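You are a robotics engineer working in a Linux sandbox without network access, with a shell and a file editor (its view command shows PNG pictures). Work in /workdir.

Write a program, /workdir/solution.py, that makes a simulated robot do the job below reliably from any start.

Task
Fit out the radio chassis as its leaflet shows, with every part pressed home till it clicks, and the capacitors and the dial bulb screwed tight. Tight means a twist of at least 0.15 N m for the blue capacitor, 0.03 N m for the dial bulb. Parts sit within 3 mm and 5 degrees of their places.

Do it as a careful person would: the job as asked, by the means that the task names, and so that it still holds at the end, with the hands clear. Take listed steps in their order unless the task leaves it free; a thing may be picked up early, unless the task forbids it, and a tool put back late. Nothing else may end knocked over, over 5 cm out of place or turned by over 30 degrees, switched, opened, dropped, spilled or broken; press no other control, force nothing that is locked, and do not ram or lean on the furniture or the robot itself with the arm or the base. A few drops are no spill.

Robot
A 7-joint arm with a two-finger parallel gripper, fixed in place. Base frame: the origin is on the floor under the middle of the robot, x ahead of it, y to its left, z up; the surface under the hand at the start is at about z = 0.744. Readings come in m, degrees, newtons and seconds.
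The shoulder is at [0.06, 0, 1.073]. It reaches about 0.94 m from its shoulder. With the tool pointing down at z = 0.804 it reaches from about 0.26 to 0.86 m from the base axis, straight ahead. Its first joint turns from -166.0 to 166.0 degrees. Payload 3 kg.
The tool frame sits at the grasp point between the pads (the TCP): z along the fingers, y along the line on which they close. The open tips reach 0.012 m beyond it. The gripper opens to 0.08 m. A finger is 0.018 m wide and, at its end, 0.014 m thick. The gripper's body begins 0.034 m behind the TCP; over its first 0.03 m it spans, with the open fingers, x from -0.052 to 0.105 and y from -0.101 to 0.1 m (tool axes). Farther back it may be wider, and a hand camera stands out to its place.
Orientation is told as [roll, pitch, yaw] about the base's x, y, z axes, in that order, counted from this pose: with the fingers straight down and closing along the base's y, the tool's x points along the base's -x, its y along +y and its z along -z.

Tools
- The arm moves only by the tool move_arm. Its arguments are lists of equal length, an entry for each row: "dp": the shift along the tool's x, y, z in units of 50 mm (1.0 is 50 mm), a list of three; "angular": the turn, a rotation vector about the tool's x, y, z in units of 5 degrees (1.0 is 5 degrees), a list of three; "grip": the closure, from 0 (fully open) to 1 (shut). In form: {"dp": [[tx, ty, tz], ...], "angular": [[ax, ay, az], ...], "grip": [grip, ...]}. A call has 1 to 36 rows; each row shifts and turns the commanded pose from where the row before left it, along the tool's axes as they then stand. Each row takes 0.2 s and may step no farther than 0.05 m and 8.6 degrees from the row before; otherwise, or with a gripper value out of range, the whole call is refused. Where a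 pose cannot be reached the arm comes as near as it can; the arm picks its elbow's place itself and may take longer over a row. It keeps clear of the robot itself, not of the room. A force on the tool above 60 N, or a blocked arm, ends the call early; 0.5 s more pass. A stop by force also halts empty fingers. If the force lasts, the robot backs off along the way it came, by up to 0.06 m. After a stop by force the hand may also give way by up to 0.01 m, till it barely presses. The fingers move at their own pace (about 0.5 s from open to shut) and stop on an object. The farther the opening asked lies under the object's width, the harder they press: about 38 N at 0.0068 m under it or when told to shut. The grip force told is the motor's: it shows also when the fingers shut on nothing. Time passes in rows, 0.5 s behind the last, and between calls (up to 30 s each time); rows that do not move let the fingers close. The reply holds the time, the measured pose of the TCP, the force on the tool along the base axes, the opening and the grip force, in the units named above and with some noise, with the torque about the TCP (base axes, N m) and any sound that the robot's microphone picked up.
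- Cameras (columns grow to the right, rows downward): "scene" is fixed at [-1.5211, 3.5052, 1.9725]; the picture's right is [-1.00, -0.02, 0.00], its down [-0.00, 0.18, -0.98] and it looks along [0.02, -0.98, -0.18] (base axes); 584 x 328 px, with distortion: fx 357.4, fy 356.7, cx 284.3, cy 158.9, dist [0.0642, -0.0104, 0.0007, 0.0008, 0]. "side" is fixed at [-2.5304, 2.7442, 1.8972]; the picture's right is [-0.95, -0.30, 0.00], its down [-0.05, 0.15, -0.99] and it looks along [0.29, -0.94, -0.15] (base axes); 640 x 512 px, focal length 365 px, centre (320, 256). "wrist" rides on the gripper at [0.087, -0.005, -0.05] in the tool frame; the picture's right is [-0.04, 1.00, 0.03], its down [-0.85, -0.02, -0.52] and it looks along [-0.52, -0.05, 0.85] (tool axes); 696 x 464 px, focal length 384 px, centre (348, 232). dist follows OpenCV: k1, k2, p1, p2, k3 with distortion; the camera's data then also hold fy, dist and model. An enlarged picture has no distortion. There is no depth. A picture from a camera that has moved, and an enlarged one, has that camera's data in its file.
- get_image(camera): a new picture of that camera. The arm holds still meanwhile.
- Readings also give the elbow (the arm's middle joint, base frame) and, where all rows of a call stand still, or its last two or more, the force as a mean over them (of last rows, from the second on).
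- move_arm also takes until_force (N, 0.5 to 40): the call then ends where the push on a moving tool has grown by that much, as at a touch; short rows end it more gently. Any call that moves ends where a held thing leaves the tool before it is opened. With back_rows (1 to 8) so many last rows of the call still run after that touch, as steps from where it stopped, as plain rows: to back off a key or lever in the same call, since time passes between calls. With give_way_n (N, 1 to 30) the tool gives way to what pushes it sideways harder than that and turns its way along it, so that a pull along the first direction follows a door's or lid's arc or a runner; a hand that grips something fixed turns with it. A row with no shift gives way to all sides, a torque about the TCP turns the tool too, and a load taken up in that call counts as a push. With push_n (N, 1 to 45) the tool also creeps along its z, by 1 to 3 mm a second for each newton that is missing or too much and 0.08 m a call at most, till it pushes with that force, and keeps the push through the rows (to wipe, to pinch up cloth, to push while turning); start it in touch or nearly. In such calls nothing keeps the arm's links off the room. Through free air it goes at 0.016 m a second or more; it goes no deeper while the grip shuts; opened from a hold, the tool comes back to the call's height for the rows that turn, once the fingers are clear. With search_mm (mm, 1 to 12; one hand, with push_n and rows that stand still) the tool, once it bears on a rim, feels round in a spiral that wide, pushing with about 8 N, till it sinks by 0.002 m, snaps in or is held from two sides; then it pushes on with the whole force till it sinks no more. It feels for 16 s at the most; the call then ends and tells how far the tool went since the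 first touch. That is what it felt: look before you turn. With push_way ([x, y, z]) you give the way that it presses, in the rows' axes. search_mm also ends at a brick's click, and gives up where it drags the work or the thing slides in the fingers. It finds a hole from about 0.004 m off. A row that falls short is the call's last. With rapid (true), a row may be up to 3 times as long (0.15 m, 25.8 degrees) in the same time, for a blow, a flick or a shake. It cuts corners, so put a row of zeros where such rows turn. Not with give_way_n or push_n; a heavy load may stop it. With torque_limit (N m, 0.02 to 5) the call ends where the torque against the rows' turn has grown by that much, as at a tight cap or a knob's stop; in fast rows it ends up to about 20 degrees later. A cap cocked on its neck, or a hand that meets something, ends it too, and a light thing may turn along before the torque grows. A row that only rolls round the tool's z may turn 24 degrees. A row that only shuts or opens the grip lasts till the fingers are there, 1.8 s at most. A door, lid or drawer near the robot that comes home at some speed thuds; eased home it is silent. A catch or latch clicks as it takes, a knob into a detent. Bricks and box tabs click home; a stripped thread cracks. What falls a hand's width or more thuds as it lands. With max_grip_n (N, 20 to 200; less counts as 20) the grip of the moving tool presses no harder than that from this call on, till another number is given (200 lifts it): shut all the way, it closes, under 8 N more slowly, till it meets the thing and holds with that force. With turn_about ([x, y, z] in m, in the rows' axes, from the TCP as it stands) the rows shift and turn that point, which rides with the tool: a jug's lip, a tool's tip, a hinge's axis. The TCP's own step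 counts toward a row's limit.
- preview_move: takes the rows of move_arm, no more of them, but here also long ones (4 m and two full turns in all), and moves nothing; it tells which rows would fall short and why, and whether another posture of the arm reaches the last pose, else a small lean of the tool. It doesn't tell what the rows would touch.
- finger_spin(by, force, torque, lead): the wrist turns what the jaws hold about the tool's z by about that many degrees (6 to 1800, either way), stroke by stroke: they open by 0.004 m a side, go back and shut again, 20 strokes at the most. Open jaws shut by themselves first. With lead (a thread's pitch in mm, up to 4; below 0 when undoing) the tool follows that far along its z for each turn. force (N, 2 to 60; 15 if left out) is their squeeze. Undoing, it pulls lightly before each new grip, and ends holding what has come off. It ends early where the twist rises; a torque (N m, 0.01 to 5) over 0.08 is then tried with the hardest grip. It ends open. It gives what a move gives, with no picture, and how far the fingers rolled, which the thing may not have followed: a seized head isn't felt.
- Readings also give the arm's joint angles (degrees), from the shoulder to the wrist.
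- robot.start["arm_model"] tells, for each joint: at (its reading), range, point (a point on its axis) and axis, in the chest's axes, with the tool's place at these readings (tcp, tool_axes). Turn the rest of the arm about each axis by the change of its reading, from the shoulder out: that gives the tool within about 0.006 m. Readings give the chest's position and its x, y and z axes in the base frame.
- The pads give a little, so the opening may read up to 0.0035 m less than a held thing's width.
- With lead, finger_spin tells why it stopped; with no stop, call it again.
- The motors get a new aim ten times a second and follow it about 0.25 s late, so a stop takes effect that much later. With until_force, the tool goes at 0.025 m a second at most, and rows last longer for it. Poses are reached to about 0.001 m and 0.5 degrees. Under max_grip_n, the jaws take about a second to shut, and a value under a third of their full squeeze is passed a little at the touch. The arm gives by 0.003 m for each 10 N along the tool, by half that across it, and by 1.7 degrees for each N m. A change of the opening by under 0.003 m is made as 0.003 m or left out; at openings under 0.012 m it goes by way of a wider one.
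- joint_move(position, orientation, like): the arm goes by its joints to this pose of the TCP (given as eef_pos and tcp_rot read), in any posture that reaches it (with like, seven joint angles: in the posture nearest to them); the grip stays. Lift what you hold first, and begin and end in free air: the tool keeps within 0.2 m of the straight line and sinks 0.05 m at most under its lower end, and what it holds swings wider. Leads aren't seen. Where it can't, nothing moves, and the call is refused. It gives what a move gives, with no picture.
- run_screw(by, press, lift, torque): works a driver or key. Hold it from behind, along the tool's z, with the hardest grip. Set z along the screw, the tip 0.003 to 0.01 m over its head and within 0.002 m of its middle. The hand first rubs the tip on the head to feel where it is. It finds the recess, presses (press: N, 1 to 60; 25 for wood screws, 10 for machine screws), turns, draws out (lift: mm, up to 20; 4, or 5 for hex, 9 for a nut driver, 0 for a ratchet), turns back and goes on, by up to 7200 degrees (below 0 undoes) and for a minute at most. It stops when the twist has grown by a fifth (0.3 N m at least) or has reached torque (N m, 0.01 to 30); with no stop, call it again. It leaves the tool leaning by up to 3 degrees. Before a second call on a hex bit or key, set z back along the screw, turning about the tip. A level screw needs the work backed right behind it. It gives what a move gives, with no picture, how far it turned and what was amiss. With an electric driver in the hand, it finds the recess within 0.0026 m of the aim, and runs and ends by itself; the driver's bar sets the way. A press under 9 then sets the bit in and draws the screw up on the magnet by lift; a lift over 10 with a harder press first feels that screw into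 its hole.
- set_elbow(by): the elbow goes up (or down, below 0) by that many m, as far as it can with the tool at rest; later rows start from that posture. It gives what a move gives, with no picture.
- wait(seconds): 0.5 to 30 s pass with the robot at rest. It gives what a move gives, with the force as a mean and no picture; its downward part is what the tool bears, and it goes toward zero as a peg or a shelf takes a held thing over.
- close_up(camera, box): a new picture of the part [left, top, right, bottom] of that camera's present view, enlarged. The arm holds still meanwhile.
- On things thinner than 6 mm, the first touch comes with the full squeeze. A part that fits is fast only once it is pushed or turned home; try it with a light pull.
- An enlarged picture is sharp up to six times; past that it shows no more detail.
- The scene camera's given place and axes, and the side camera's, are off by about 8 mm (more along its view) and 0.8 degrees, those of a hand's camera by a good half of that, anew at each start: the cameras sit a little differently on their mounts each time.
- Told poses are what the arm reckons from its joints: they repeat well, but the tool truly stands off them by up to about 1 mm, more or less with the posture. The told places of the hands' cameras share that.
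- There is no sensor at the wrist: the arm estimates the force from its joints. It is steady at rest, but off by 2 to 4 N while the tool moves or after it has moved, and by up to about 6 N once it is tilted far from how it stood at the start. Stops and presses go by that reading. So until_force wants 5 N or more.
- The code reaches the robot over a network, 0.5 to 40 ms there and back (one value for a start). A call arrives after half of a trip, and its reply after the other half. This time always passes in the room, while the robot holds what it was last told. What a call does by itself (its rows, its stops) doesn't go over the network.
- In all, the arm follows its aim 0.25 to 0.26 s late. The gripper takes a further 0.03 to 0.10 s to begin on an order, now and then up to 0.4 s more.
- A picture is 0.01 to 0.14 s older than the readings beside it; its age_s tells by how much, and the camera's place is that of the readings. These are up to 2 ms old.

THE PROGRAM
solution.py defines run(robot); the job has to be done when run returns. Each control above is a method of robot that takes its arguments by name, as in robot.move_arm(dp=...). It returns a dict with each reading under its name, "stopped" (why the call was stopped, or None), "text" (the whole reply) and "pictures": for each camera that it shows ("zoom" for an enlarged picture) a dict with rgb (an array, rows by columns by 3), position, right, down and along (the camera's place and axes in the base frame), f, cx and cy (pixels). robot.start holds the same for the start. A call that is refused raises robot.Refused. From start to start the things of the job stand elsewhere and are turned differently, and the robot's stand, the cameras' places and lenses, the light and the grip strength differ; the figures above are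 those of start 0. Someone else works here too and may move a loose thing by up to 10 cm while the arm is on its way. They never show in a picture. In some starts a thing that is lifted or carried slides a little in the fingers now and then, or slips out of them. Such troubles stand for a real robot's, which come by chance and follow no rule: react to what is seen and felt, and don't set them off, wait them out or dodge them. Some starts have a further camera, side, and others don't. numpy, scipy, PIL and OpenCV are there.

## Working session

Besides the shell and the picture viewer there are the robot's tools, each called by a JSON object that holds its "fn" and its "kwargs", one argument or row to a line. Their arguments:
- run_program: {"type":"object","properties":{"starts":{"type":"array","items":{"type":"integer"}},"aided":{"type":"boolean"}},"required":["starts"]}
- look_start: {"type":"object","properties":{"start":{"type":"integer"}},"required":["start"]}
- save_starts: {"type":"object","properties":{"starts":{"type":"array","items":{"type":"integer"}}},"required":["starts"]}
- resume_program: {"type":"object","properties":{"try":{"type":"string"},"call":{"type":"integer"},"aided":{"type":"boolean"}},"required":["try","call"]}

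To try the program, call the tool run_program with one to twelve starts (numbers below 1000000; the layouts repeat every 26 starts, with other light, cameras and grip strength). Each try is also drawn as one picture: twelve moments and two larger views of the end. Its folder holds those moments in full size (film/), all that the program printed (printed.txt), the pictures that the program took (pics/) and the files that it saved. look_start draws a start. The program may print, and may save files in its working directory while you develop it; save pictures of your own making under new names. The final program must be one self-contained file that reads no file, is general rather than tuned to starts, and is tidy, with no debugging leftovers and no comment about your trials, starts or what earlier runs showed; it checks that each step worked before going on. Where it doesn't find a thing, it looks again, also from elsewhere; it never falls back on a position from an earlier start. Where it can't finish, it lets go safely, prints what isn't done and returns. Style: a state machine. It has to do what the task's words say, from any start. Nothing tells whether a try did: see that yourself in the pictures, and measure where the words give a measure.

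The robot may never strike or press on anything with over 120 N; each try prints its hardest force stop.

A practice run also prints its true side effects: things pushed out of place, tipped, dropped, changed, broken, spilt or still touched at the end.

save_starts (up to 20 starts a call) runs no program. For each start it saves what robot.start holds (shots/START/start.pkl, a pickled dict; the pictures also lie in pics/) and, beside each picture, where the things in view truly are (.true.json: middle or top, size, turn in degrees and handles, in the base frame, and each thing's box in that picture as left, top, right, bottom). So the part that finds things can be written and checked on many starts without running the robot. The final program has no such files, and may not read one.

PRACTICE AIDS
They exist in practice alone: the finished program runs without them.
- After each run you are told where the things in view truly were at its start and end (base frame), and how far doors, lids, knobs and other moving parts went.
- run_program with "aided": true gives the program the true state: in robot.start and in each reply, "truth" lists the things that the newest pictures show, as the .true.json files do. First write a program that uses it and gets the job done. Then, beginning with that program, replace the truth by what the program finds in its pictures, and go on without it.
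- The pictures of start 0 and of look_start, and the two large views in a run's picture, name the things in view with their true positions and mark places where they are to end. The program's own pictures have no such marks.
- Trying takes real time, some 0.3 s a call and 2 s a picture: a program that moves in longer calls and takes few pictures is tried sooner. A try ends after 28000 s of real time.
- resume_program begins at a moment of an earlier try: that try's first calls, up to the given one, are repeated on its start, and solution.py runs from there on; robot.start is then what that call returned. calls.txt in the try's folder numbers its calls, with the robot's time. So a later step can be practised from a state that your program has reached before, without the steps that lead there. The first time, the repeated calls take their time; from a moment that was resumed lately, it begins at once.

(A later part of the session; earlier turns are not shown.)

```bash
cd /workdir && cat src/80_job.py
```

```text
# ---------------------------------------------------------------- the job

TIGHTENING = {"dial bulb": (15, 0.06), "capacitor": (20, 0.2)}  # squeeze (N) and twist (N m), with a reserve
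THREAD_PITCH = 1.5
FIRST_TOUCH = {"dial bulb": 4.1, "fuse": 4.5, "aerial rod": 4.5, "capacitor": 4.1, "glass valve": 7, "coil": 4,
               "screening can": 11, **dict.fromkeys(PRINTED_VALVES, 7)}  # mm short of the seat
MOST_SETBACKS = 7


class State(Enum):
    OVERLOOK = auto()
    SURVEY = auto()
    READ = auto()
    CHOOSE = auto()
    SEARCH = auto()
    INSPECT = auto()
    PICK = auto()
    SET_DOWN = auto()
    INSERT = auto()
    PRESS = auto()
    SCREW = auto()
    CHECK = auto()
    RECOVER = auto()
    FINISH = auto()
    DONE = auto()


def cost_of(move):
    return move.cost if move else 99


def aim(pose, held, goal):
    """The pose nearest to the given one that has the held part at the goal."""
    axis = pose.axes @ held.axis
    axes = spin(np.cross(axis, goal.axis) * np.sign(axis @ goal.axis)) @ pose.axes
    return Pose(goal.centre - axes @ held.centre, axes)


def apart(a, b):
    """The greater of the distances between the two parts' ends."""
    ends = np.array([-0.5, 0.5]) * a.kind.length
    return np.linalg.norm(a.at(ends) - b.at(ends * np.sign(a.axis @ b.axis)), axis=1).max()


class Job:
    """The state machine; each state is the method of its name, which returns the next state."""

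    def __init__(self, robot):
        self.arm = Arm(robot)
        self.bench = Bench(self.arm)
        self.leaflet_read = False
        self.part = self.grasp = None  # the part to be taken next, and how
        self.held = None  # the part in the hand, in the tool's axes
        self.fumbles = 0  # setbacks since it was taken
        self.failed_grasps = []

    def run(self):
        state = State.OVERLOOK
        while state is not State.DONE:
            try:
                state = getattr(self, state.name.lower())()
            except Setback as setback:
                print(f"{state.name.lower()}: {setback}")
                if state is State.FINISH or not self.seat:
                    break
                self.seat.setbacks += 1
                state = State.RECOVER if self.seat.setbacks <= MOST_SETBACKS else State.FINISH
        left = [seat.name for seat in self.bench.seats if not seat.done]
        print("Not fitted: " + ", ".join(left) if left else "All parts are fitted.")

    @property
    def seat(self):
        return next((seat for seat in self.bench.seats if not seat.done), None)

    # ---- looking

    def overlook(self):
        self.bench.overlook((0, 35, -35)[self.seat.setbacks % 3])
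        return State.SURVEY

    def survey(self):
        self.bench.survey()
        return State.CHOOSE

    def read(self):
        self.leaflet_read = self.bench.read_leaflet()
        if not self.leaflet_read:
            raise Setback("no leaflet shows the chassis")
        return State.CHOOSE

    def inspect(self):
        self.bench.inspect(self.part)
        return State.CHOOSE

    def search(self):
        self.bench.search(self.bench.leads.pop())
        return State.CHOOSE

    def choose(self):
        bench, seat = self.bench, self.seat
        if not seat:
            return State.FINISH
        if not bench.kinds:
            return State.SURVEY if bench.chassis else State.OVERLOOK
        if not self.leaflet_read:
            return State.READ
        if not bench.missing():
            bench.leads.clear()
        if bench.leads:
            return State.SEARCH
        parts = self.hemmed_in() or [part for part in bench.loose if part.kind.name == seat.name]
        if not parts:
            seat.setbacks += 4
            return State.SURVEY if seat.setbacks <= MOST_SETBACKS else State.FINISH
        grasps = {part: plan_grasp(self.arm, bench.scene, part, self.failed_grasps) for part in parts}
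        self.part = min(parts, key=lambda part: cost_of(grasps[part]) - 2 * (part in bench.just_seen))
        self.grasp = grasps[self.part]
        if self.part not in bench.just_seen:
            return State.INSPECT
        if not self.grasp:
            bench.just_seen = []
            raise Setback(f"the hand does not get at the {seat.name}")
        return State.PICK

    def hemmed_in(self):
        """The loose parts that would be hard to get at once the next seat is filled."""
        seat, now, parts = self.seat, self.bench.scene, []
        seated = self.bench.seated(seat)
        for part in self.bench.loose:
            if not seat.cleared and flat_distance(part.centre, seated.centre) < 0.2:
                later = cost_of(plan_grasp(self.arm, Scene(now.table, now.solids + [seated]), part))
                if later > 12 and later > cost_of(plan_grasp(self.arm, now, part)) + 1:
                    parts.append(part)
        seat.cleared = not parts
        return parts

    # ---- handling

    def pick(self):
        arm, bench, part, grasp, scene = self.arm, self.bench, self.part, self.grasp, self.bench.scene
        bench.just_seen = []
        self.failed_grasps.append(grasp.pose)
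        hover = grasp.pose.shifted(0.04 * way_out(grasp.pose.axes))
        arm.opening = grasp.opening
        arm.swing_over(hover, scene)
        arm.come_down(hover, scene)
        view = bench.camera.shoot()
        seen = fit_part([view], part, np.diag([0.001, 0.001, 0.0002, 0.005, 0.005, 0.01]), (0.003, 0.0015),
                        scene.without(part).hidden)
        seen.score *= colour_match([view], seen, bench.white)
        self.debug_seen = seen
        arm.come_down(grasp.pose, scene)
        arm.set_opening(0)
        if arm.width < 4 * MM:
            arm.set_opening(grasp.opening)
            raise Setback("the fingers shut on nothing")
        held = arm.pose.to_tool(part)
        if arm.width < 2 * part.kind.radius + 2 * MM:
            held = replace(held, centre=held.centre * [1, 0, 1], axis=unit(held.axis * [1, 0, 1]))
        bench.loose.remove(part)
        self.held, self.fumbles = held, 0
        arm.glide(hover, 0.05)
        self.failed_grasps.pop()
        return self.with_held()

    def with_held(self):
        ready = self.grasp.use == FIT and self.held.kind.name == self.seat.name and self.fumbles < 2
        return State.INSERT if ready else State.SET_DOWN

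    def look_at_held(self):
        """A view from here, with the held part masked, and how far that part has slid in the fingers."""
        view, pose = self.bench.camera.shoot(), self.arm.pose
        expected = pose.to_world(self.held)
        seen = fit_held(view, pose, expected)
        self.held = pose.to_tool(seen)
        view.mask(seen.skin())
        return view, apart(seen, expected)

    def let_go(self, opening):
        self.held = None
        self.arm.set_opening(opening)
        self.arm.glide(self.arm.pose.shifted(0.045 * way_out(self.arm.pose.axes)), 0.07)

    def set_down(self):
        arm, bench, scene = self.arm, self.bench, self.bench.scene
        for _ in range(3):
            near = (arm.pose.position + bench.seated(self.seat).centre) / 2
            move = self.held.axis[2] < -0.5 and self.held.kind.name not in CLIPPED \
                and plan_setting_down(arm, scene, self.held, True, near)
            move = move or plan_setting_down(arm, scene, self.held, False, near)
            if not move:
                raise Setback("there is no place to set the part down")
            goal = move.pose.to_world(self.held)
            arm.swing_over(move.pose, scene, self.held)
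            if goal.axis[2] < 0.7 or self.look_at_held()[1] < 4 * MM:
                break
        pose = aim(move.pose, self.held, goal)
        arm.come_down(pose.shifted(8 * MM * UP), scene, self.held)
        arm.feel(pose.shifted(-3 * MM * UP), 0.007)
        bench.loose.append(goal)
        self.let_go(move.opening)
        self.part = goal
        return State.INSPECT

    def insert(self):
        arm, bench, seat = self.arm, self.bench, self.seat
        for attempt in range(4):
            seated = bench.seated(seat)
            self.seating = plan_seating(arm, bench.scene, self.held, seated, bench.blindness)
            if not self.seating:
                raise Setback("the hand has no room at the seat")
            arm.swing_over(self.seating.pose, bench.scene, self.held)
            view, slid = self.look_at_held()
            if not bench.track_chassis([view]) and attempt == 0:
                bench.refind_chassis(self.held)
            elif slid + apart(seated, bench.seated(seat)) < 5 * MM:
                break
        touch = FIRST_TOUCH[seat.name] * MM
        self.clicks = arm.clicks
        pose = aim(self.seating.pose, self.held, bench.seated(seat))
        arm.glide(Pose(np.append(pose.position[:2], arm.pose.position[2]), pose.axes), 0.03)
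        arm.come_down(pose.shifted(UP * (touch + 12 * MM)), bench.scene, self.held)
        bench.track_chassis([self.look_at_held()[0]])
        pose = self.seating.pose = aim(self.seating.pose, self.held, bench.seated(seat))
        arm.glide(pose.shifted(UP * (touch + 8 * MM)), 0.02)
        arm.feel(pose.shifted(-2 * MM * UP), 0.007)
        if self.short_of_seat() > touch + 2 * MM:
            raise Setback("the part has not entered its seat")
        return State.SCREW if seat.name in TIGHTENING else State.PRESS

    def short_of_seat(self):
        return self.arm.pose.position[2] - self.seating.pose.position[2]

    def press(self):
        arm = self.arm
        for force in (10, 18, 26, 34, 44):
            if arm.clicks == self.clicks and self.short_of_seat() > -4 * MM:
                arm.rest(4, push_n=force, push_way=(-arm.pose.axes[2]).tolist())
        if arm.clicks == self.clicks:
            raise Setback("the part does not click")
        self.let_go(self.seating.opening)
        return State.CHECK

    def screw(self):
        arm = self.arm
        squeeze, twist = TIGHTENING[self.seat.name]
        self.held = None
        for _ in range(3):
            arm.call("finger_spin", by=1400, lead=THREAD_PITCH, force=squeeze, torque=twist)
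            if "twist" in arm.stopped:
                break
        self.let_go(self.seating.opening)
        return State.CHECK

    def check(self):
        bench, seat = self.bench, self.seat
        view = bench.camera.shoot()
        bench.track_chassis([view])
        self.debug_seen = fit_part([view], bench.seated(seat), np.diag([0.0005, 0.0005, 0.002, 0.02, 0.02, 0.02]), (0.004, 0.0015))
        seat.done = True
        return State.CHOOSE

    def recover(self):
        arm, bench = self.arm, self.bench
        self.fumbles += 1
        if self.held:
            arm.rest(2)
            if arm.width < 4 * MM:
                self.held = None
                bench.leads.append(arm.pose.position)
        if self.held and self.fumbles > 4:
            self.put_down_here()
        elif bench.table and bench.scene.height(arm.pose.position) < 0.16:
            arm.feel(arm.pose.shifted(0.03 * way_out(arm.pose.axes)), 0.025)
        return self.with_held() if self.held else State.CHOOSE

    def put_down_here(self):
        arm = self.arm
        arm.feel(arm.pose.shifted(-UP * self.bench.scene.height(arm.pose.position)), 0.02)
        self.bench.leads.append(arm.pose.position)
        self.let_go(arm.width + 0.01)

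    def finish(self):
        if self.held:
            self.put_down_here()
        self.arm.glide(self.arm.pose.shifted(UP * max(ROUGH_TABLE_Z + 0.3 - self.arm.pose.position[2], 0.01)), 0.1)
        return State.DONE


def run(robot):
    Job(robot).run()
```

```bash
cd /workdir && cat src/00_head.py src/50_arm.py
```

```text
"""Fits out the radio chassis as its leaflet shows."""
from collections import Counter
from copy import copy
from dataclasses import dataclass, replace
from enum import Enum, auto
from itertools import islice, permutations, product

import cv2
import numpy as np
from scipy import fft, ndimage
from scipy.spatial.transform import Rotation, Slerp


# ---------------------------------------------------------------- geometry

MM = 0.001
UP = np.array([0.0, 0.0, 1.0])
TOOL_DOWN = np.diag([-1.0, 1.0, -1.0])
SHOULDER = np.array([0.06, 0.0, 1.073])
ROUGH_TABLE_Z = 0.744


def unit(v):
    return v / np.maximum(np.linalg.norm(v, axis=-1, keepdims=True), 1e-12)


def turn(axis, degrees):
    """Rotation matrix (or a stack of them) about 'x', 'y' or 'z'."""
    vector = np.radians(degrees)[..., None] * np.eye(3)["xyz".index(axis)]
    return Rotation.from_rotvec(vector).as_matrix()


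def spin(vector):
    return Rotation.from_rotvec(vector).as_matrix()


def heading(degrees):
    a = np.radians(degrees)
    return np.stack([np.cos(a), np.sin(a), 0 * a], -1)


def azimuth(v):
    return np.degrees(np.arctan2(v[..., 1], v[..., 0]))


def angle_between(a, b):
    return np.degrees(np.arccos(np.clip(np.sum(unit(a) * unit(b), -1), -1, 1)))


def flat_distance(a, b):
    return np.linalg.norm((a - b)[..., :2], axis=-1)


def corner_distance(a, b):
    """Signed distance from a square corner, given the distances beyond its two sides."""
    return np.hypot(np.maximum(a, 0), np.maximum(b, 0)) + np.minimum(np.maximum(a, b), 0)


class Grid:
    """A raster on a plane: columns run along axes[:, 0], rows along axes[:, 1]."""

    def __init__(self, origin, axes, x_range, y_range, step):
        self.axes, self.step = axes, step
        self.corner = origin + axes[:, :2] @ [x_range[0], y_range[0]]
        self.shape = tuple(int(round((r[1] - r[0]) / step)) + 1 for r in (y_range, x_range))

    def point(self, row, col):
        return self.corner + self.step * (np.multiply.outer(col, self.axes[:, 0])
                                          + np.multiply.outer(row, self.axes[:, 1]))

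    def points(self):
        return self.point(*np.indices(self.shape))

    def cell(self, points):
        local = (points - self.corner) @ self.axes[:, :2] / self.step
        return local[..., 1], local[..., 0]

    def window(self, middle, half):
        """The slices and the grid of the cells around a point."""
        first, last = (np.clip(np.round(np.array(self.cell(middle)) + side * half / self.step).astype(int),
                               0, np.array(self.shape) - 1) for side in (-1, 1))
        y_range, x_range = np.transpose([first, last]) * self.step
        return tuple(map(slice, first, last + 1)), Grid(self.corner, self.axes, x_range, y_range, self.step)


def robust_fit(misses, start, tolerances):
    """Minimises the rows of misses(x), playing down outliers, with a unit pull of x toward zero."""
    x = np.array(start, float)
    for tolerance in tolerances:
        base = misses(x)
        weight = np.broadcast_to(1 / (1 + (base ** 2).sum(1, keepdims=True) / tolerance ** 2), base.shape)
        slope = np.stack([(misses(x + 1e-3 * e) - base).ravel() / 1e-3 for e in np.eye(len(x))], 1)
        weighted = slope.T * weight.ravel()
        x -= np.linalg.solve(weighted @ slope + np.eye(len(x)), weighted @ base.ravel() + x)
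    return x
# ---------------------------------------------------------------- the arm

FULL_OPENING = 0.08
TIP, HALF_FINGER = 0.0129, 0.009
FINGER_BOXES = [((-9, 9), (0, 14), (-5, 12.9)), ((-10.5, 10.5), (0, 26), (-34, -5))]
BODY_BOXES = [((-22, 22), (-101, 101), (-60, -34)), ((-32, 32), (-102, 102), (-100, -60)),
              ((-52, -22), (-20, 20), (-82, -46)),  # the plug behind
              ((32, 98), (-20, 20), (-85, -51)), ((98, 110), (-20, 20), (-85, -68)),  # the camera
              ((-45, 70), (-70, 45), (-140, -104))]  # the flange
EASY_JOINTS = np.radians([(-120, 120), (-50, 92), (-1, 1), (42, 162), (-125, 125), (8, 165), (-200, 110)])


@dataclass
class Pose:
    """Place and axes (as columns) of the tool, or a stack of them."""
    position: np.ndarray
    axes: np.ndarray

    def __getitem__(self, index):
        return Pose(self.position[index], self.axes[index])

    def __len__(self):
        return len(self.position)

    def shifted(self, by):
        position = self.position + by
        return Pose(position, np.broadcast_to(self.axes, position.shape + (3,)))

    def world(self, points):
        return points @ np.swapaxes(self.axes, -1, -2) + self.position[..., None, :]

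    def to_world(self, part):
        return replace(part, centre=self.position + self.axes @ part.centre, axis=self.axes @ part.axis)

    def to_tool(self, part):
        return replace(part, centre=(part.centre - self.position) @ self.axes, axis=part.axis @ self.axes)


def join(poses):
    return Pose(np.concatenate([p.position.reshape(-1, 3) for p in poses]),
                np.concatenate([p.axes.reshape(-1, 3, 3) for p in poses]))


def box_skins(boxes, step):
    """Points (m) on the sides and the far end of boxes given in mm."""
    skins = []
    for box in boxes:
        points = np.array(list(product(*(np.linspace(*r, int(np.ceil(np.ptp(r) / step)) + 1) for r in box))))
        skins.append(points[np.isin(points[:, 0], box[0]) | np.isin(points[:, 1], box[1]) | (points[:, 2] == box[2][1])])
    return np.concatenate(skins) * MM


FINGER, BODY, ROUGH_BODY = box_skins(FINGER_BOXES, 7.5), box_skins(BODY_BOXES, 14), box_skins(BODY_BOXES, 34)


def fingers(opening):
    """Points on both fingers in the tool's axes, for one opening or for each of many."""
    one = FINGER + np.multiply.outer(opening, [[0, 0.5, 0]])
    return np.concatenate([one, one * [1, -1, 1]], -2)


class ArmModel:
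    """The arm's kinematics, for many postures at once. Postures are planned with the elbow up."""
    BALL_RADII = np.array([0.06, 0.055, 0.055, 0.055, 0.052, 0.05, 0.05, 0.05])

    def __init__(self, start):
        model, chest = start["arm_model"], np.array(start["chest position"])
        self.zero = np.radians(model["at"])
        self.pivots, self.axes = np.array(model["point"]) + chest, unit(np.array(model["axis"]))
        self.tool = Pose(np.array(model["tcp"]) + chest, np.array(model["tool_axes"]).T)
        self.crosses = np.cross(np.eye(3), self.axes[:, None])

    def forward(self, joints):
        """The tool's poses, and a point and a direction for each joint's axis."""
        rotation, shift, pivots, axes = np.tile(np.eye(3), (len(joints), 1, 1)), 0, [], []
        for angle, pivot, axis, cross in zip((joints - self.zero).T[..., None, None], self.pivots, self.axes, self.crosses):
            pivots.append(rotation @ pivot + shift)
            axes.append(rotation @ axis)
            rotation = rotation @ (np.eye(3) + np.sin(angle) * cross + (1 - np.cos(angle)) * (cross @ cross))
            shift = pivots[-1] - rotation @ pivot
        tool = Pose(rotation @ self.tool.position + shift, rotation @ self.tool.axes)
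        return tool, np.stack(pivots, 1), np.stack(axes, 1)

    def solve(self, poses, joints, rounds=14):
        """Postures near the given ones for the poses, and whether they reach them."""
        free = np.arange(7) != 2
        for _ in range(rounds):
            tool, pivots, axes = self.forward(joints)
            miss = np.hstack([poses.position - tool.position, 0.15 * np.cross(tool.axes, poses.axes, axis=1).sum(2)])
            slopes = np.concatenate([np.cross(axes, tool.position[:, None] - pivots), 0.3 * axes], 2) * free[:, None]
            step = (slopes @ np.linalg.solve(np.swapaxes(slopes, 1, 2) @ slopes + 1e-4 * np.eye(6), miss[..., None]))[..., 0]
            joints = joints + step / np.maximum(1, np.abs(step).max(1, keepdims=True) / 0.5)
            joints[:, 3] = np.clip(joints[:, 3], 0.55, 3.0)
        return joints, np.linalg.norm(miss, axis=1) < MM

    def first_guess(self, poses):
        """A posture that has the poses' orientations and is bent toward them."""
        joints = np.tile([0.0, 0.5, 0.0, 1.7, 0.0, 0.0, 0.0], (len(poses), 1))
        joints[:, 0] = np.radians(azimuth(poses.position - 0.2 * poses.axes[..., 2] - SHOULDER))
        tool, _, axes = self.forward(joints)
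        wrist = np.stack([np.cross(axes[:, 5], axes[:, 4]), axes[:, 5], axes[:, 4]], 2)
        m = np.swapaxes(wrist, 1, 2) @ poses.axes @ np.swapaxes(tool.axes, 1, 2) @ wrist
        joints[:, 4] = np.arctan2(m[:, 1, 2], np.maximum(m[:, 0, 2], 0.3))
        joints[:, 5] = np.maximum(np.arccos(np.clip(m[:, 2, 2], -1, 1)), 0.5)
        joints[:, 6] = np.arctan2(m[:, 1, 0] - m[:, 0, 1], m[:, 0, 0] + m[:, 1, 1]) - joints[:, 4]
        return joints

    def postures(self, poses):
        """A posture for each pose and how strained it is; the strain is infinite where none is found."""
        joints, reached = self.solve(poses, self.first_guess(poses))
        middle, half = EASY_JOINTS.mean(1), np.ptp(EASY_JOINTS, axis=1) / 2
        joints = (joints - middle + np.pi) % (2 * np.pi) - np.pi + middle
        use = np.abs(joints - middle) / half
        return joints, np.where(reached & (use.max(1) <= 1), (use ** 6).sum(1), np.inf)

    def clearance(self, joints, scene):
        """How far the forearm and the wrist stay from the scene."""
        _, pivots, axes = self.forward(joints)
        elbow, wrist, last, side = pivots[:, 3], pivots[:, 5], pivots[:, 6], axes[:, 5]
        knuckle = last + axes[:, 6] * ((wrist - last) * axes[:, 6]).sum(1, keepdims=True)
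        balls = [(elbow + wrist) / 2, wrist - 0.1 * axes[:, 4] + 0.06 * side, wrist, wrist + 0.04 * side,
                 wrist + 0.082 * side, knuckle - 0.04 * axes[:, 6], knuckle, knuckle + 0.06 * axes[:, 6]]
        return (scene.clearance(np.stack(balls, 1), 0.12) - self.BALL_RADII).min(1)


def to_column(points):
    """How far points stay from the robot's own column."""
    return flat_distance(points, SHOULDER) - 0.14


class Setback(Exception):
    """A step has not worked; the program looks again and starts it anew."""


class Arm:
    """Moves the tool and keeps the newest readings."""

    def __init__(self, robot):
        self.robot, self.model = robot, ArmModel(robot.start)
        self.opening, self.clicks = FULL_OPENING, 0
        self.note(robot.start)

    def note(self, reply):
        axes = Rotation.from_euler("xyz", reply["tcp_rot"], degrees=True).as_matrix() @ TOOL_DOWN
        self.pose = Pose(np.array(reply["eef_pos"], float), axes)
        self.joints = np.radians(reply["joint angles"])
        self.width, self.force = reply["grip_width"], np.array(reply["ft_force"], float)
        self.stopped = reply.get("stopped") or ""
        heard = [line for line in reply.get("text", "").splitlines() if "heard" in line]
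        self.clicks += any("snap" in line or "click" in line for line in heard)

    def call(self, control, **arguments):
        try:
            self.note(getattr(self.robot, control)(**arguments))
        except self.robot.Refused as refusal:
            raise Setback(f"{control} was refused: {refusal}") from refusal

    def rows(self, shifts, turns, **options):
        closure = float(np.clip(1 - self.opening / FULL_OPENING, 0, 1))
        self.call("move_arm", dp=(shifts / 0.05).tolist(), angular=(np.degrees(turns) / 5).tolist(),
                  grip=[closure] * len(shifts), **options)

    def rest(self, rows=1, **options):
        self.rows(np.zeros((rows, 3)), np.zeros((rows, 3)), **options)

    def set_opening(self, opening):
        self.opening = min(opening, FULL_OPENING)
        self.rest(2)

    def follow(self, way, speed, **options):
        """Goes through the poses at about that speed (m/s), gently at both ends, unless something stops it."""
        way = join([self.pose, way])
        turns = Rotation.from_matrix(way.axes)
        legs = np.maximum(np.linalg.norm(np.diff(way.position, axis=0), axis=1) / (0.2 * speed),
                          (turns[:-1].inv() * turns[1:]).magnitude() / np.radians(min(8, 60 * speed)))
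        run = np.append(0, np.cumsum(legs + 1e-6))
        ramp = 1 + int(speed / 0.08)
        count = int(np.ceil(run[-1])) + ramp - 1
        pace = np.minimum(np.minimum(np.arange(count), np.arange(count)[::-1]) + 1, ramp)
        at = np.append(0, np.cumsum(pace)) / pace.sum() * run[-1]
        places, turns = np.stack([np.interp(at, run, c) for c in way.position.T], 1), Slerp(run, turns)(at)
        shifts, twists = turns[:-1].inv().apply(np.diff(places, axis=0)), (turns[:-1].inv() * turns[1:]).as_rotvec()
        for first in range(0, count, 36):
            self.rows(shifts[first:first + 36], twists[first:first + 36], **options)
            if self.stopped:
                break

    def miss(self, pose):
        """How far the tool is from the pose, counting a degree as a millimetre."""
        angle = Rotation.from_matrix(self.pose.axes.T @ pose.axes).magnitude()
        return max(np.linalg.norm(self.pose.position - pose.position), np.degrees(angle) * MM)

    def raise_elbow(self):
        joints, strain = self.model.postures(join([self.pose]))
        planned, present = self.model.forward(np.vstack([joints, self.joints]))[1][:, 3, 2]
        if np.isfinite(strain[0]) and planned > present + 0.015:
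            self.call("set_elbow", by=float(planned - present))

    def plan_way(self, goal, joints, scene, load):
        """A way that rises, swings over by the joints and ends above the goal, keeping the load's points clear."""
        share = np.linspace(0, 1, 31)[:, None]
        postures = self.joints + share * (joints - self.joints)
        swing = self.model.forward(postures)[0]
        swing = swing.shifted((1 - share) * (self.pose.position - swing.position[0])
                              + share * (goal.position - swing.position[-1]))
        lowest = scene.height(swing.world(load)).min(1)
        between = np.interp(share[:, 0], (0, 1), lowest[[0, -1]])
        home = scene.table.frame.world([0, 450, 0])
        inward = unit((home - swing.position) * [1, 1, 0]) * np.minimum(1, 5 * np.minimum(share, 1 - share))
        best, best_lack = None, np.inf
        for level, pull in sorted(product((0.06, 0.09, 0.12, 0.15, 0.18, 0.24, 0.32), (0, 0.04, 0.1, 0.18)), key=sum):
            way = swing.shifted(np.outer(np.maximum(between, level) - lowest, UP) + pull * inward)
            points = way.world(load)
            bent, reached = self.model.solve(way, postures, 6)
            around = np.minimum(scene.to_walls(points), to_column(points)).min(1)
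            gaps = [scene.to_solids(points, 0.03).min(1) - 0.02, around - min(0.025, *around[[0, -1]]) + MM,
                    self.model.clearance(bent, scene) - 0.015, np.where(reached, 0, -0.008)]
            lack = -np.min(gaps)
            if lack < best_lack - MM:
                best, best_lack = way, lack
            if lack <= 0:
                break
        if best_lack > 0.012:
            raise Setback("no clear way leads there")
        return best

    def glide(self, way, speed):
        """A move through free air, which nothing should stop."""
        self.follow(way, speed)
        if self.stopped:
            raise Setback(self.stopped)

    def feel(self, way, speed):
        """A move that ends at a touch; tells whether it did."""
        self.follow(way, speed, until_force=7)
        if self.stopped and "force" not in self.stopped:
            raise Setback(self.stopped)
        return bool(self.stopped)

    def load(self, held):
        return np.concatenate([ROUGH_BODY, fingers(max(self.opening, self.width))] + ([held.skin()[::7]] if held else []))

    def come_down(self, goal, scene, held=None):
        """Goes straight to the goal, and feels its way wherever anything is near."""
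        way = goal.shifted(np.linspace(1, 0, 25)[:, None] * (self.pose.position - goal.position))
        free = np.logical_and.accumulate(scene.clearance(way.world(self.load(held)), 0.02).min(1) > 0.015).sum()
        if free > 3:
            self.glide(way[free - 1], 0.1)
        if free < len(way) and self.feel(goal, 0.02):
            raise Setback("the hand met something")

    def swing_over(self, goal, scene, held=None):
        """Brings the tool, with the part that it may hold, to a clear place straight above the goal."""
        joints, strain = self.model.postures(join([goal]))
        if np.isinf(strain[0]):
            raise Setback("the place is out of reach")
        way, speed = self.plan_way(goal, joints[0], scene, self.load(held)), 0.13 if held else 0.2
        if self.miss(way[0]) > 5 * MM:
            self.glide(way[0], speed)
        if self.miss(way[-1]) > 2 * MM or self.miss(way[15]) > 2 * MM:
            self.glide(way, speed)
        self.raise_elbow()
        if self.miss(way[-1]) > 8 * MM:
            raise Setback("the arm fell short")


class Camera:
    """The camera on the hand."""

    def __init__(self, arm):
        self.arm, self.mount_error = arm, np.zeros(6)
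        view = self.view(arm.robot.start["pictures"]["wrist"])
        self.mount = Pose((view.eye - arm.pose.position) @ arm.pose.axes,
                          Rotation.from_matrix(arm.pose.axes.T @ view.axes).as_matrix())

    def view(self, picture):
        return View(picture, self.arm.pose, self.arm.width, self.mount_error)

    def shoot(self):
        self.arm.call("wait", seconds=0.5)
        return self.view(self.arm.robot.get_image(camera="wrist")["pictures"]["wrist"])

    def aimed(self, eyes, target, rolls, pitches):
        """Poses that show the target that many degrees above the middle, the picture's foot toward the roll."""
        along = unit(target - eyes)
        right = unit(np.cross(heading(rolls), along))
        axes = np.stack([right, np.cross(along, right), along], -1) @ turn("x", -pitches) @ self.mount.axes.T
        return Pose(eyes - axes @ self.mount.position, axes)

    def look(self, scene, target, offset, rolls=range(0, 360, 15), held=None):
        """A view of the target from as near that offset as the arm gets with ease; a list of one or none."""
        pull, lift, roll, pitch = np.array(list(product((0, 0.02, 0.05, 0.09, 0.15, 0.24), (0, 0.05, 0.11), rolls, (3, 15)))).T
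        inward = unit((scene.table.frame.world([0, 450, 0]) - target - offset) * [1, 1, 0])
        poses = self.aimed(target + offset + np.outer(pull, inward) + np.outer(lift, UP), target, roll, pitch)
        joints, strain = self.arm.model.postures(poses)
        points = poses.world(self.arm.load(held))
        gap = np.minimum.reduce([scene.clearance(points), to_column(points), scene.height(points) - 0.07]).min(1)
        gap = np.minimum(gap, self.arm.model.clearance(joints, scene))
        cost = strain + 30 * (pull + lift) + 0.6 * np.linalg.norm(joints - self.arm.joints, axis=1) + 0.01 * pitch
        cost[gap < 0.03] = np.inf
        if np.isinf(cost.min()):
            return []
        pose = poses[np.argmin(cost)]
        self.arm.swing_over(pose, scene, held)
        if self.arm.miss(pose) > 0.01:
            self.arm.glide(pose, 0.15)
        return [self.shoot()]
```

```bash
cd /workdir && cat src/60_plan.py src/70_bench.py src/40_scene.py
```

```text
# ---------------------------------------------------------------- choosing grasps and places

# Heights over the foot (design mm) at which parts are gripped: from the top, then from the side, the best first.
GRIPS = {"dial bulb": (31, (30.5, 23)), "fuse": (None, (19,)), "aerial rod": (None, (50, 30, 70, 10, 90)),
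         "capacitor": (64, (56, 48, 38, 22)), "glass valve": (49, (46, 38, 28, 14)), "coil": (56, (50, 44, 35, 21)),
         "screening can": (61, (54, 46, 34, 16)), **dict.fromkeys(PRINTED_VALVES, (77, (49, 45, 71, 13)))}
FIT, STAND, LAY = range(3)
SLACKS = (7 * MM, 3.5 * MM)


@dataclass
class Move:
    """Where the hand takes or leaves a part, and how wide it is open there."""
    pose: Pose
    opening: float
    cost: float


@dataclass
class Grasp(Move):
    """A way to take a part, after which it can be fitted, stood up, or only laid down elsewhere."""
    use: int
    width: float


def way_out(axes):
    """The steepest direction along the pads."""
    closing = axes[..., 1]
    return unit(UP - closing[..., 2:] * closing)


def shortfall(gap, least, ample):
    return np.where(gap < least * MM, np.inf, 5 * (np.maximum(ample - gap / MM, 0) / (ample - least)) ** 2)


def hand_tests(arm, scene, poses, openings):
    """Functions that give costs for some of the poses, the quickest first: for tight room and for strain."""
    def at(some, out, points):
        return poses[some].shifted(out * way_out(poses.axes[some])).world(points)

    def rough(some, out=0.0):
        return np.where(scene.clearance(at(some, out, ROUGH_BODY), 4 * MM).min(1) > 3 * MM, 0, np.inf)

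    def tips(some):
        points = np.hstack([at(some, out, fingers(openings[some])) for out in (0, 0.02)])
        return (0.3 * shortfall(scene.height(points).min(1), 1, 3)
                + shortfall(scene.to_solids(points, 6 * MM).min(1), 0.7, 6))

    def posture(some):
        joints, strain = arm.model.postures(poses[some])
        return (0.6 * strain + 0.1 * np.linalg.norm(joints - arm.joints, axis=1)
                + shortfall(arm.model.clearance(joints, scene), 12, 40))

    def body(some):
        points = at(some, 0.0, BODY)
        return (0.3 * shortfall(scene.height(points).min(1), 3, 9) + rough(some, 0.03)
                + shortfall(scene.to_solids(points, 12 * MM).min(1), 3, 12)
                + shortfall(np.minimum(scene.to_walls(points[:, ::3]), to_column(points[:, ::3])).min(1), 8, 30))

    return [rough, posture, tips, body]


def choose(cost, tests):
    """Index and total cost of the best option; the cost is infinite if none passes the tests."""
    totals, order = np.full(len(cost) + 1, np.inf), np.argsort(cost)
    for some in np.split(order, range(50, len(order), 200)):
        running = cost[some]
        for test in tests:
            hopeful = running < totals.min()
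            some, running = some[hopeful], running[hopeful]
            if len(some):
                running = running + test(some)
        totals[some] = running
    return np.argmin(totals), totals.min()


def finger_reach(lean):
    """How far a finger's lowest corner passes the grasp point toward the axis of a part."""
    return TIP * np.cos(np.radians(lean)) + HALF_FINGER * np.abs(np.sin(np.radians(lean)))


def span(kind, skew, along):
    """Middle and width of the part between pads that are skewed against its axis and shifted along themselves."""
    points = kind.skin @ turn("z", skew)
    across = points[np.abs(points[:, 0] - along) < HALF_FINGER + 1.5 * MM * bool(skew), 1]
    return (across.max() + across.min()) / 2, np.ptp(across)


def straight_grasps(kind, lies):
    """Rows of use, skew, lean toward the top, twist, shift along and across the pads, width and cost."""
    top, sides = GRIPS[kind.name]
    for lean, twist in product((50, 45, 40, 35, 20, 10, 0, -10, -20, -35, -45), (0, 180)):
        lowest = (np.concatenate([FINGER, ROUGH_BODY]) @ (turn("y", lean) @ TOOL_DOWN @ turn("z", twist))[0]).min()
        for rank, grip in enumerate(sides):
            along, over_foot = grip * kind.mm - kind.length / 2, grip * kind.mm + lowest
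            use, cost = LAY, 7 + abs(lean) / 45 + 50 * abs(along)
            if kind.name == "fuse" and abs(lean) == 20:
                use, cost, along = FIT, 0, -np.sign(lean) * 0.5 * MM
            elif kind.name == "aerial rod" and abs(lean) <= 20 and rank == 0:
                use, cost = FIT, abs(lean) / 15
            elif top and lean >= 35 and over_foot > 3.5 * MM:
                use, cost = STAND, abs(lean - 46) / 10 + 0.3 * (rank + shortfall(over_foot, 3, 12)) + (2 if lies else 6)
            yield use, 0, lean, twist, along, *span(kind, 0, along), cost
    if top and not lies:
        along = top * kind.mm - kind.length / 2
        yield FIT, 0, 90, 0, along, 0, 2 * kind.radius_at(along - 8 * MM), 0


def skewed_grasps(kind):
    """Likewise for grasps that take a lying part aslant or by its ends."""
    for skew, side in product((-75, -60, -45, -30, -15, 15, 30, 45, 60, 75, 90), (-1, 0, 1)):
        along = side * np.abs(heading(skew)) @ [kind.length / 5, 4 * MM, 0]
        middle, width = span(kind, skew, along)
        for lean, twist in product((-35, -20, -10, 0, 10, 20, 35), (0, 180)):
            cost = (9 if skew == 90 else 9.5 + abs(skew) / 25) + abs(side) + abs(lean) / 30
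            yield LAY, skew, lean, twist, along, middle, width, cost


def plan_grasp(arm, scene, part, failed=()):
    """The best grasp for the part that is unlike the failed poses, or None."""
    kind, lies = part.kind, abs(part.axis[2]) < 0.7
    shapes, rolls, bites = list(straight_grasps(kind, lies)), range(0, 360, 10), [(np.inf, 0)]
    if lies:
        shapes, rolls = shapes + list(skewed_grasps(kind)), (0, -7, 7, -14, 14, -22, 22, -32, 32)
        bites = [(bite, 5 * MM / bite) for bite in {max(kind.radius - 3 * MM, 3.2 * MM),
                                                    max(0.35 * kind.radius, 3.2 * MM), 2 * MM}]
        bites += [(7 * MM, 0)] * (kind.name == "aerial rod")
    options = np.array([(*shape, roll, *bite, slack) for shape, roll, bite, slack in product(shapes, rolls, bites, SLACKS)
                        if shape[6] + 2 * slack < FULL_OPENING + 2 * MM])
    use, skew, lean, twist, along, across, width, cost, roll, bite, shallow, slack = options.T
    frames = part.frame() @ turn("z", skew) @ turn("x", roll)
    shifts = np.stack([along, across, np.maximum(finger_reach(lean) - bite, 0)], 1)
    poses = Pose(part.centre + (frames @ shifts[..., None])[..., 0], frames @ turn("y", lean) @ TOOL_DOWN @ turn("z", twist))
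    openings = np.minimum(width + 2 * slack, FULL_OPENING)
    cost = np.where(poses.axes[:, 2, 2] < -0.55, cost + shallow + 7 * np.abs(poses.axes[:, 2, 1]), np.inf)
    for pose in failed:
        unlike = (np.linalg.norm(poses.position - pose.position, axis=1) / 0.012
                  + angle_between(poses.axes[..., 2], pose.axes[:, 2]) / 25)
        cost += 5 * np.exp(-unlike ** 2) * (poses.axes[..., 1] @ pose.axes[:, 1]) ** 8
    best, total = choose(cost, hand_tests(arm, scene, poses, openings))
    plan_grasp.debug = options[min(best, len(options) - 1)]
    return Grasp(poses[best], openings[best], total, int(use[best]), width[best]) if np.isfinite(total) else None


def attitude(arm, held, axis):
    """Axes of the tool that turn the held part's axis that way, with the hand above it or as it is now."""
    toward = arm.pose.axes[2] + [0.001, 0, -0.1] if abs(axis[2]) < 0.7 else np.array([0.0, 1.0, 0.0])
    return replace(held, axis=axis).frame() @ held.frame(toward).T


def plan_seating(arm, scene, held, seated, blindness):
    """The best pose of the hand that has the held part where the seated one is to be, or None."""
    yaws = [0, 180] if held.kind.name in CLIPPED else range(0, 360, 10)
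    yaw, slack = np.array(list(product(yaws, SLACKS))).T
    axes = turn("z", yaw) @ attitude(arm, held, seated.axis)
    poses, openings = Pose(seated.centre - axes @ held.centre, axes), arm.width + 2 * slack
    tests = hand_tests(arm, scene, poses.shifted(UP * 3 * MM * (held.kind.name in CLIPPED)), openings)
    tests.append(lambda some: [3 * blindness(poses[i].shifted(0.02 * UP)) for i in some])
    best, total = choose(1.0 * (slack < 5 * MM), tests)
    return Move(poses[best], openings[best], total) if np.isfinite(total) else None


def free_spots(scene, near):
    """The best places on the table for setting a part down, and their costs."""
    table = scene.table
    spots = Grid(table.frame.origin, turn("z", table.frame.yaw), (-0.5, 0.5), table.low[1] + [0.09, 0.42], 0.03)
    spots = spots.points().reshape(-1, 3)
    cost = (1.5 * shortfall(scene.to_solids(spots + 0.01 * UP, 0.11), 50, 110) + 2 * flat_distance(spots, near)
            + 1.5 * shortfall(table.margins(spots).min(1), 85, 170))
    best = np.argsort(cost + np.where(flat_distance(spots, SHOULDER) > 0.3, 0, np.inf))[:60]
    return spots[best], cost[best]


def plan_setting_down(arm, scene, held, upright, near):
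    """The best pose of the hand that stands or lays the held part on the table, or None.

    A laid part leaves room for the leaning grasp that stands it up, and would roll along the table's edge.
    """
    spots, cost = free_spots(scene, near)
    spot, yaw = np.array(list(product(range(len(spots)), range(0, 360, 15)))).T
    axes = turn("z", yaw) @ attitude(arm, held, UP if upright else heading(0))
    centres = spots[spot] + UP * (held.kind.length / 2 if upright else held.kind.radius)
    poses = Pose(centres - axes @ held.centre, axes)
    openings = np.full(len(poses), min(arm.width + 2 * SLACKS[0], FULL_OPENING))
    cost, tests = cost[spot], hand_tests(arm, scene, poses, openings)
    if not upright:
        lean = 20 if held.kind.name in CLIPPED else 45
        again = Pose(spots[spot] + 0.02 * (UP + heading(yaw)), turn("z", yaw) @ turn("y", lean) @ TOOL_DOWN)
        cost = cost + 2 * (heading(yaw) @ heading(scene.table.frame.yaw)) ** 2
        tests += hand_tests(arm, scene, again, openings)
    best, total = choose(cost, tests)
    return Move(poses[best], openings[best], total) if np.isfinite(total) else None
# ---------------------------------------------------------------- keeping track of the bench

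@dataclass
class Seat:
    """A place on the chassis (design mm): that of a standing part's foot, or of a lying part's middle."""
    name: str
    place: tuple
    done: bool = False
    cleared: bool = False  # of loose parts that it would hem in
    setbacks: int = 0


def leaflet_seats(valves):
    """All seats in the order of the leaflet's steps, given the valves that it shows in the large sockets."""
    def seats(names, sockets, height=48.5):
        return [Seat(name, (x, y, height)) for name, (x, y) in zip(names, SOCKETS[sockets])]

    return (seats(["dial bulb"], "bulb") + [Seat("fuse", (-118, 0, 62)), Seat("aerial rod", (-105, 64, 102))]
            + seats(["capacitor"] * 2, "capacitor") + seats(valves, "valve")
            + seats(["glass valve"] * 3, "glass")
            + seats(["coil"] * 2, "coil") + seats(["screening can"] * 3, "glass", 45.3))


class Bench:
    """What is known of the table and the things on it, and the looks that keep this up to date."""
    FIRST_SPREAD = [0.02, 0.02, 0.01, 0.1, 0.03]

    def __init__(self, arm):
        self.arm, self.camera = arm, Camera(arm)
        self.chassis = self.table = self.kinds = self.white = None
        self.cards, self.holders, self.clutter, self.overviews = [], [], [], []
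        self.seats = leaflet_seats(PRINTED_VALVES)
        self.loose = []
        self.just_seen = []
        self.leads = []  # places near which a part went missing

    @property
    def scene(self):
        fitted = [self.seated(seat) for seat in self.seats if seat.done]
        return Scene(self.table, chassis_blocks(self.chassis) + [card_block(card) for card in self.cards]
                     + self.holders + self.clutter + self.loose + fitted)

    def seated(self, seat):
        kind, place = self.kinds[seat.name], self.chassis.world(seat.place)
        if seat.name in CLIPPED:
            return Part(kind, place, heading(self.chassis.yaw))
        return Part(kind, place + UP * kind.length / 2, UP)

    def missing(self):
        return Counter(seat.name for seat in self.seats if not seat.done) - Counter(p.kind.name for p in self.loose)

    def overlook(self, swing):
        """Finds the chassis, the table and the leaflets roughly, from high above the robot's front."""
        arm, camera = self.arm, self.camera

        def view_from(pose):
            arm.glide(pose, 0.2)
            arm.raise_elbow()
            return camera.shoot()

        high = arm.pose.shifted(UP * (1.22 - arm.pose.position[2]))
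        arm.glide(high, 0.15)
        views = [view_from(Pose(turn("z", swing) @ high.position, turn("z", swing + yaw) @ high.axes))
                 for yaw in (0, 70, -70)]
        chassis = max((spot_chassis(view, ROUGH_TABLE_Z, [0.96]) for view in views), key=lambda found: found[1])[0]
        bearing = azimuth(chassis.origin)
        eye = 0.33 * heading(bearing) + 1.33 * UP
        self.overviews = views + [view_from(camera.aimed(eye, eye + 0.5 * heading(way) - UP, way, 0.0))
                                  for way in bearing + np.array([-55, 0, 55])]
        chassis, _, agreeing = fit_chassis(self.overviews[3:], chassis, RIMS, 0.02, self.FIRST_SPREAD)
        if agreeing < 6:
            raise Setback("the chassis is not seen")
        self.chassis = chassis
        self.map_room(self.overviews)

    def map_room(self, views):
        wood = WoodMap(views, self.chassis)
        self.table = find_table(wood, azimuth(self.chassis.origin))
        self.cards = find_cards(wood, self.table)

    def survey(self):
        """Looks at the whole table from above, and finds from that the camera's true mount and all things."""
        scene, views, bearing = self.scene, [], azimuth(self.chassis.origin)
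        for roll, aside, height in ((90, 0.06, 0.22), (0, 0.1, 0.2), (0, -0.06, 0.3), (-80, 0.06, 0.22), (180, 0.06, 0.22)):
            views += self.camera.look(scene, self.chassis.world(UP * PLATE_TOP), height * UP - aside * heading(bearing + roll),
                                      bearing + roll + np.arange(-30, 31, 10))
        for row, y in enumerate(self.table.low[1] + np.array([0.58, 0.43, 0.28, 0.13])):
            for x in np.arange(min(self.table.high[0], 1) - 0.12 - 0.07 * (row % 2), -0.66, -0.16)[::(-1) ** row]:
                spot = self.table.frame.world([x / MM, y / MM, 0])
                if flat_distance(spot, SHOULDER) < 0.98:
                    views += self.camera.look(scene, spot, 0.38 * UP)
        if not self.kinds:
            self.calibrate(views)
        table = self.table
        layers = Layers(views, table.frame.origin, table.frame.yaw, (-0.72, min(table.high[0], 1)), (table.low[1], table.high[1]))
        self.holders, self.clutter, self.loose, self.leads = find_holders(layers, self.chassis.scale), [], [], []
        self.loose = find_parts(layers, self.kinds, self.missing(), self.white, self.scene)
        self.clutter = [Clutter(layers, self.scene)]

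    def calibrate(self, views):
        chassis, error = self.chassis, np.zeros(6)
        for marks, reach in ((RIMS, 0.02), (MARKS, 0.003), (MARKS, 0.0015)):
            chassis, error, agreeing = fit_chassis(views + self.overviews[3:], chassis, marks, reach, self.FIRST_SPREAD, error)
        if agreeing < 40:
            self.chassis = None
            raise Setback("the chassis is not seen clearly")
        self.chassis, self.camera.mount_error = chassis, error
        for view in self.overviews:
            view.correct(error)
        self.map_room(views + self.overviews)
        self.kinds, self.white = {name: Kind(name, chassis.scale) for name in PROFILES}, plate_tone(views, chassis)

    def read_leaflet(self):
        """Tells whether one of the leaflets has shown which valve goes where."""
        for card, aside in product(sorted(self.cards, key=lambda c: flat_distance(c.origin, self.chassis.origin)), (60, 130)):
            ahead = card.yaw + 90
            for view in self.camera.look(self.scene, card.world([aside, -40, 100]), 0.28 * UP - 0.22 * heading(ahead),
                                         ahead + np.arange(-20, 21, 10)):
                valves = read_plan(view, card)
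                if valves:
                    self.seats = leaflet_seats(valves)
                    return True
        return False

    def track_chassis(self, views):
        """Follows the chassis, which may have slid; tells whether the views show it."""
        for first in ([], [(MARKS, 0.006)], [(RIMS, 0.02), (MARKS, 0.003)]):
            chassis = replace(self.chassis, origin=self.on_table(self.chassis.origin))
            for marks, reach in first + [(MARKS, 0.002)]:
                spread = [reach / 2, reach / 2, 0.0004, 2 * reach, 1e-6]
                chassis, _, agreeing = fit_chassis(views, chassis, marks, reach, spread)
            points, scene = self.chassis.world(MARKS[:, :3]), self.scene
            in_sight = sum((view.sees(points) & ~scene.hidden(points, view.eye)).sum() for view in views)
            if agreeing >= max(4 if first else 2, in_sight / 2):
                self.chassis = chassis
                return True
        return False

    def blindness(self, pose):
        """From 0 to 1: how few of the chassis's marks the camera would see with the tool at the pose."""
        mount, points = self.camera.mount, self.chassis.world(MARKS[:, :3])
        eye = pose.position + pose.axes @ mount.position
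        right, down, along = ((points - eye) @ pose.axes @ mount.axes).T
        in_sight = (np.abs(right) < 0.8 * along) & (np.abs(down + 0.12 * along) < 0.4 * along)
        return 0.7 ** (in_sight & ~self.scene.hidden(points, eye)).sum()

    def refind_chassis(self, held):
        views = self.views_around(self.chassis.origin, 0.34, 0.05, (0, 180), held)
        if self.track_chassis(views):
            return
        known = self.chassis
        for view in views:
            self.chassis = spot_chassis(view, known.origin[2], [known.scale])[0]
            if self.track_chassis(views):
                return
        self.chassis = known
        raise Setback("the chassis is not seen")

    def on_table(self, point):
        return np.append(point[:2], self.table.frame.origin[2])

    def views_around(self, place, height, aside, bearings, held=None):
        return [view for bearing in bearings
                for view in self.camera.look(self.scene, place, height * UP + aside * heading(bearing), held=held)]

    def update_parts(self, views, place, reach):
        """Finds the parts within reach of the place anew; those that no longer show are taken to be missing."""
        near = [p for p in self.loose if flat_distance(p.centre, place) < reach and len(best_views(views, p, 2)) == 2]
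        self.loose = [p for p in self.loose if p not in near]
        span = (-reach - 0.05, reach + 0.05)
        layers = Layers(views, self.on_table(place), 0.0, span, span)
        self.just_seen = find_parts(layers, self.kinds, self.missing(), self.white, self.scene, near)
        self.loose += self.just_seen
        self.leads += [p.centre for p in near if self.missing()[p.kind.name]]

    def inspect(self, part):
        bearing = azimuth(part.axis if abs(part.axis[2]) < 0.7 else part.centre) + 25
        self.update_parts(self.views_around(part.centre, 0.21, 0.07, (bearing, bearing + 180)), part.centre, 0.075)
        if part in self.loose:
            self.loose.remove(part)
            self.leads.append(part.centre)

    def search(self, place):
        place = self.on_table(place)
        self.update_parts(self.views_around(place, 0.33, 0.09, azimuth(place) + np.arange(45, 360, 90)), place, 0.2)
# ---------------------------------------------------------------- what is in the way

FAR = 0.06
CHASSIS_BOXES = [((-160, 160), (-100, 100), PLATE_TOP),  # the plate
                 ((-148, -62), (38, 90), 85),  # the tuning capacitor
                 ((-159, -139), (55, 73), 103), ((-71, -51), (55, 73), 103),  # the clips of the rod
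                 ((-138, -127.8), (-8, 8), 63.5), ((-108.2, -98), (-8, 8), 63.5),  # the clips of the fuse
                 ((83, 152), (46, 82), 101), ((95, 140), (33, 95), 90)]  # the transformer


class Block:
    """A box that stands on the table, perhaps with rounded corners or a sloping front."""

    def __init__(self, frame, x_range, y_range, height, rounding=0.0, slope=None):
        self.frame, self.rounding, self.slope = frame, rounding, slope
        self.middle = np.array([np.mean(x_range), np.mean(y_range), 0])
        self.half = np.array([np.ptp(x_range) / 2, np.ptp(y_range) / 2, height])
        self.centre = frame.world(self.middle + UP * height / 2)
        self.extent = np.abs(turn("z", frame.yaw)) @ (self.half * [1, 1, 0.5]) * MM * frame.scale

    def distance(self, points):
        local = self.frame.design(points) - self.middle
        beyond = np.abs(local) - self.half
        aside = corner_distance(*(beyond[:, :2] + self.rounding).T) - self.rounding
        distance = corner_distance(aside, beyond[:, 2])
        if self.slope:
            distance = np.maximum(distance, (local + [0, self.half[1], 0]) @ turn("x", self.slope)[:, 2])
        return distance * MM * self.frame.scale


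def chassis_blocks(chassis):
    sockets = [((x - r, x + r), (y - r, y + r), 57, r)
               for name, r in SOCKET_RADIUS.items() for x, y in SOCKETS[name]]
    return [Block(chassis, *box) for box in CHASSIS_BOXES + sockets]


def card_block(card):
    x, y = CARD_WIDTH / 2 + 4, CARD_DEPTH / 2 + 3
    return Block(card, (-x, x), (-y, y), CARD_HEIGHT + 5, slope=CARD_SLOPE)


@dataclass
class Scene:
    """The table, the walls taken to stand along its sides and back, and the solids on it."""
    table: Table
    solids: list

    def without(self, *things):
        return Scene(self.table, [s for s in self.solids if s not in things])

    def to_solids(self, points, far=FAR):
        flat = points.reshape(-1, 3)
        distance = np.full(len(flat), far)
        x, y, z = np.ascontiguousarray(flat.T)
        low, high = np.array([(c.min(initial=9), c.max(initial=-9)) for c in (x, y, z)]).T
        for solid in self.solids:
            first, last = solid.centre - solid.extent - far, solid.centre + solid.extent + far
            if (first < high).all() and (last > low).all():
                near = np.flatnonzero((z < last[2]) & (x > first[0]) & (x < last[0]) & (y > first[1]) & (y < last[1]))
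                distance[near] = np.minimum(distance[near], solid.distance(flat[near]))
        return distance.reshape(points.shape[:-1])

    def to_walls(self, points):
        return self.table.margins(points)[..., [0, 2, 3]].min(-1)

    def height(self, points):
        return points[..., 2] - self.table.frame.origin[2]

    def clearance(self, points, far=FAR):
        return np.minimum.reduce([self.to_solids(points, far), self.to_walls(points), self.height(points)])

    def hidden(self, points, eye):
        ray = points + np.linspace(0.004, 0.14, 18)[:, None, None] * unit(eye - points)
        return (self.to_solids(ray, MM) < 0.5 * MM).any(0)
```

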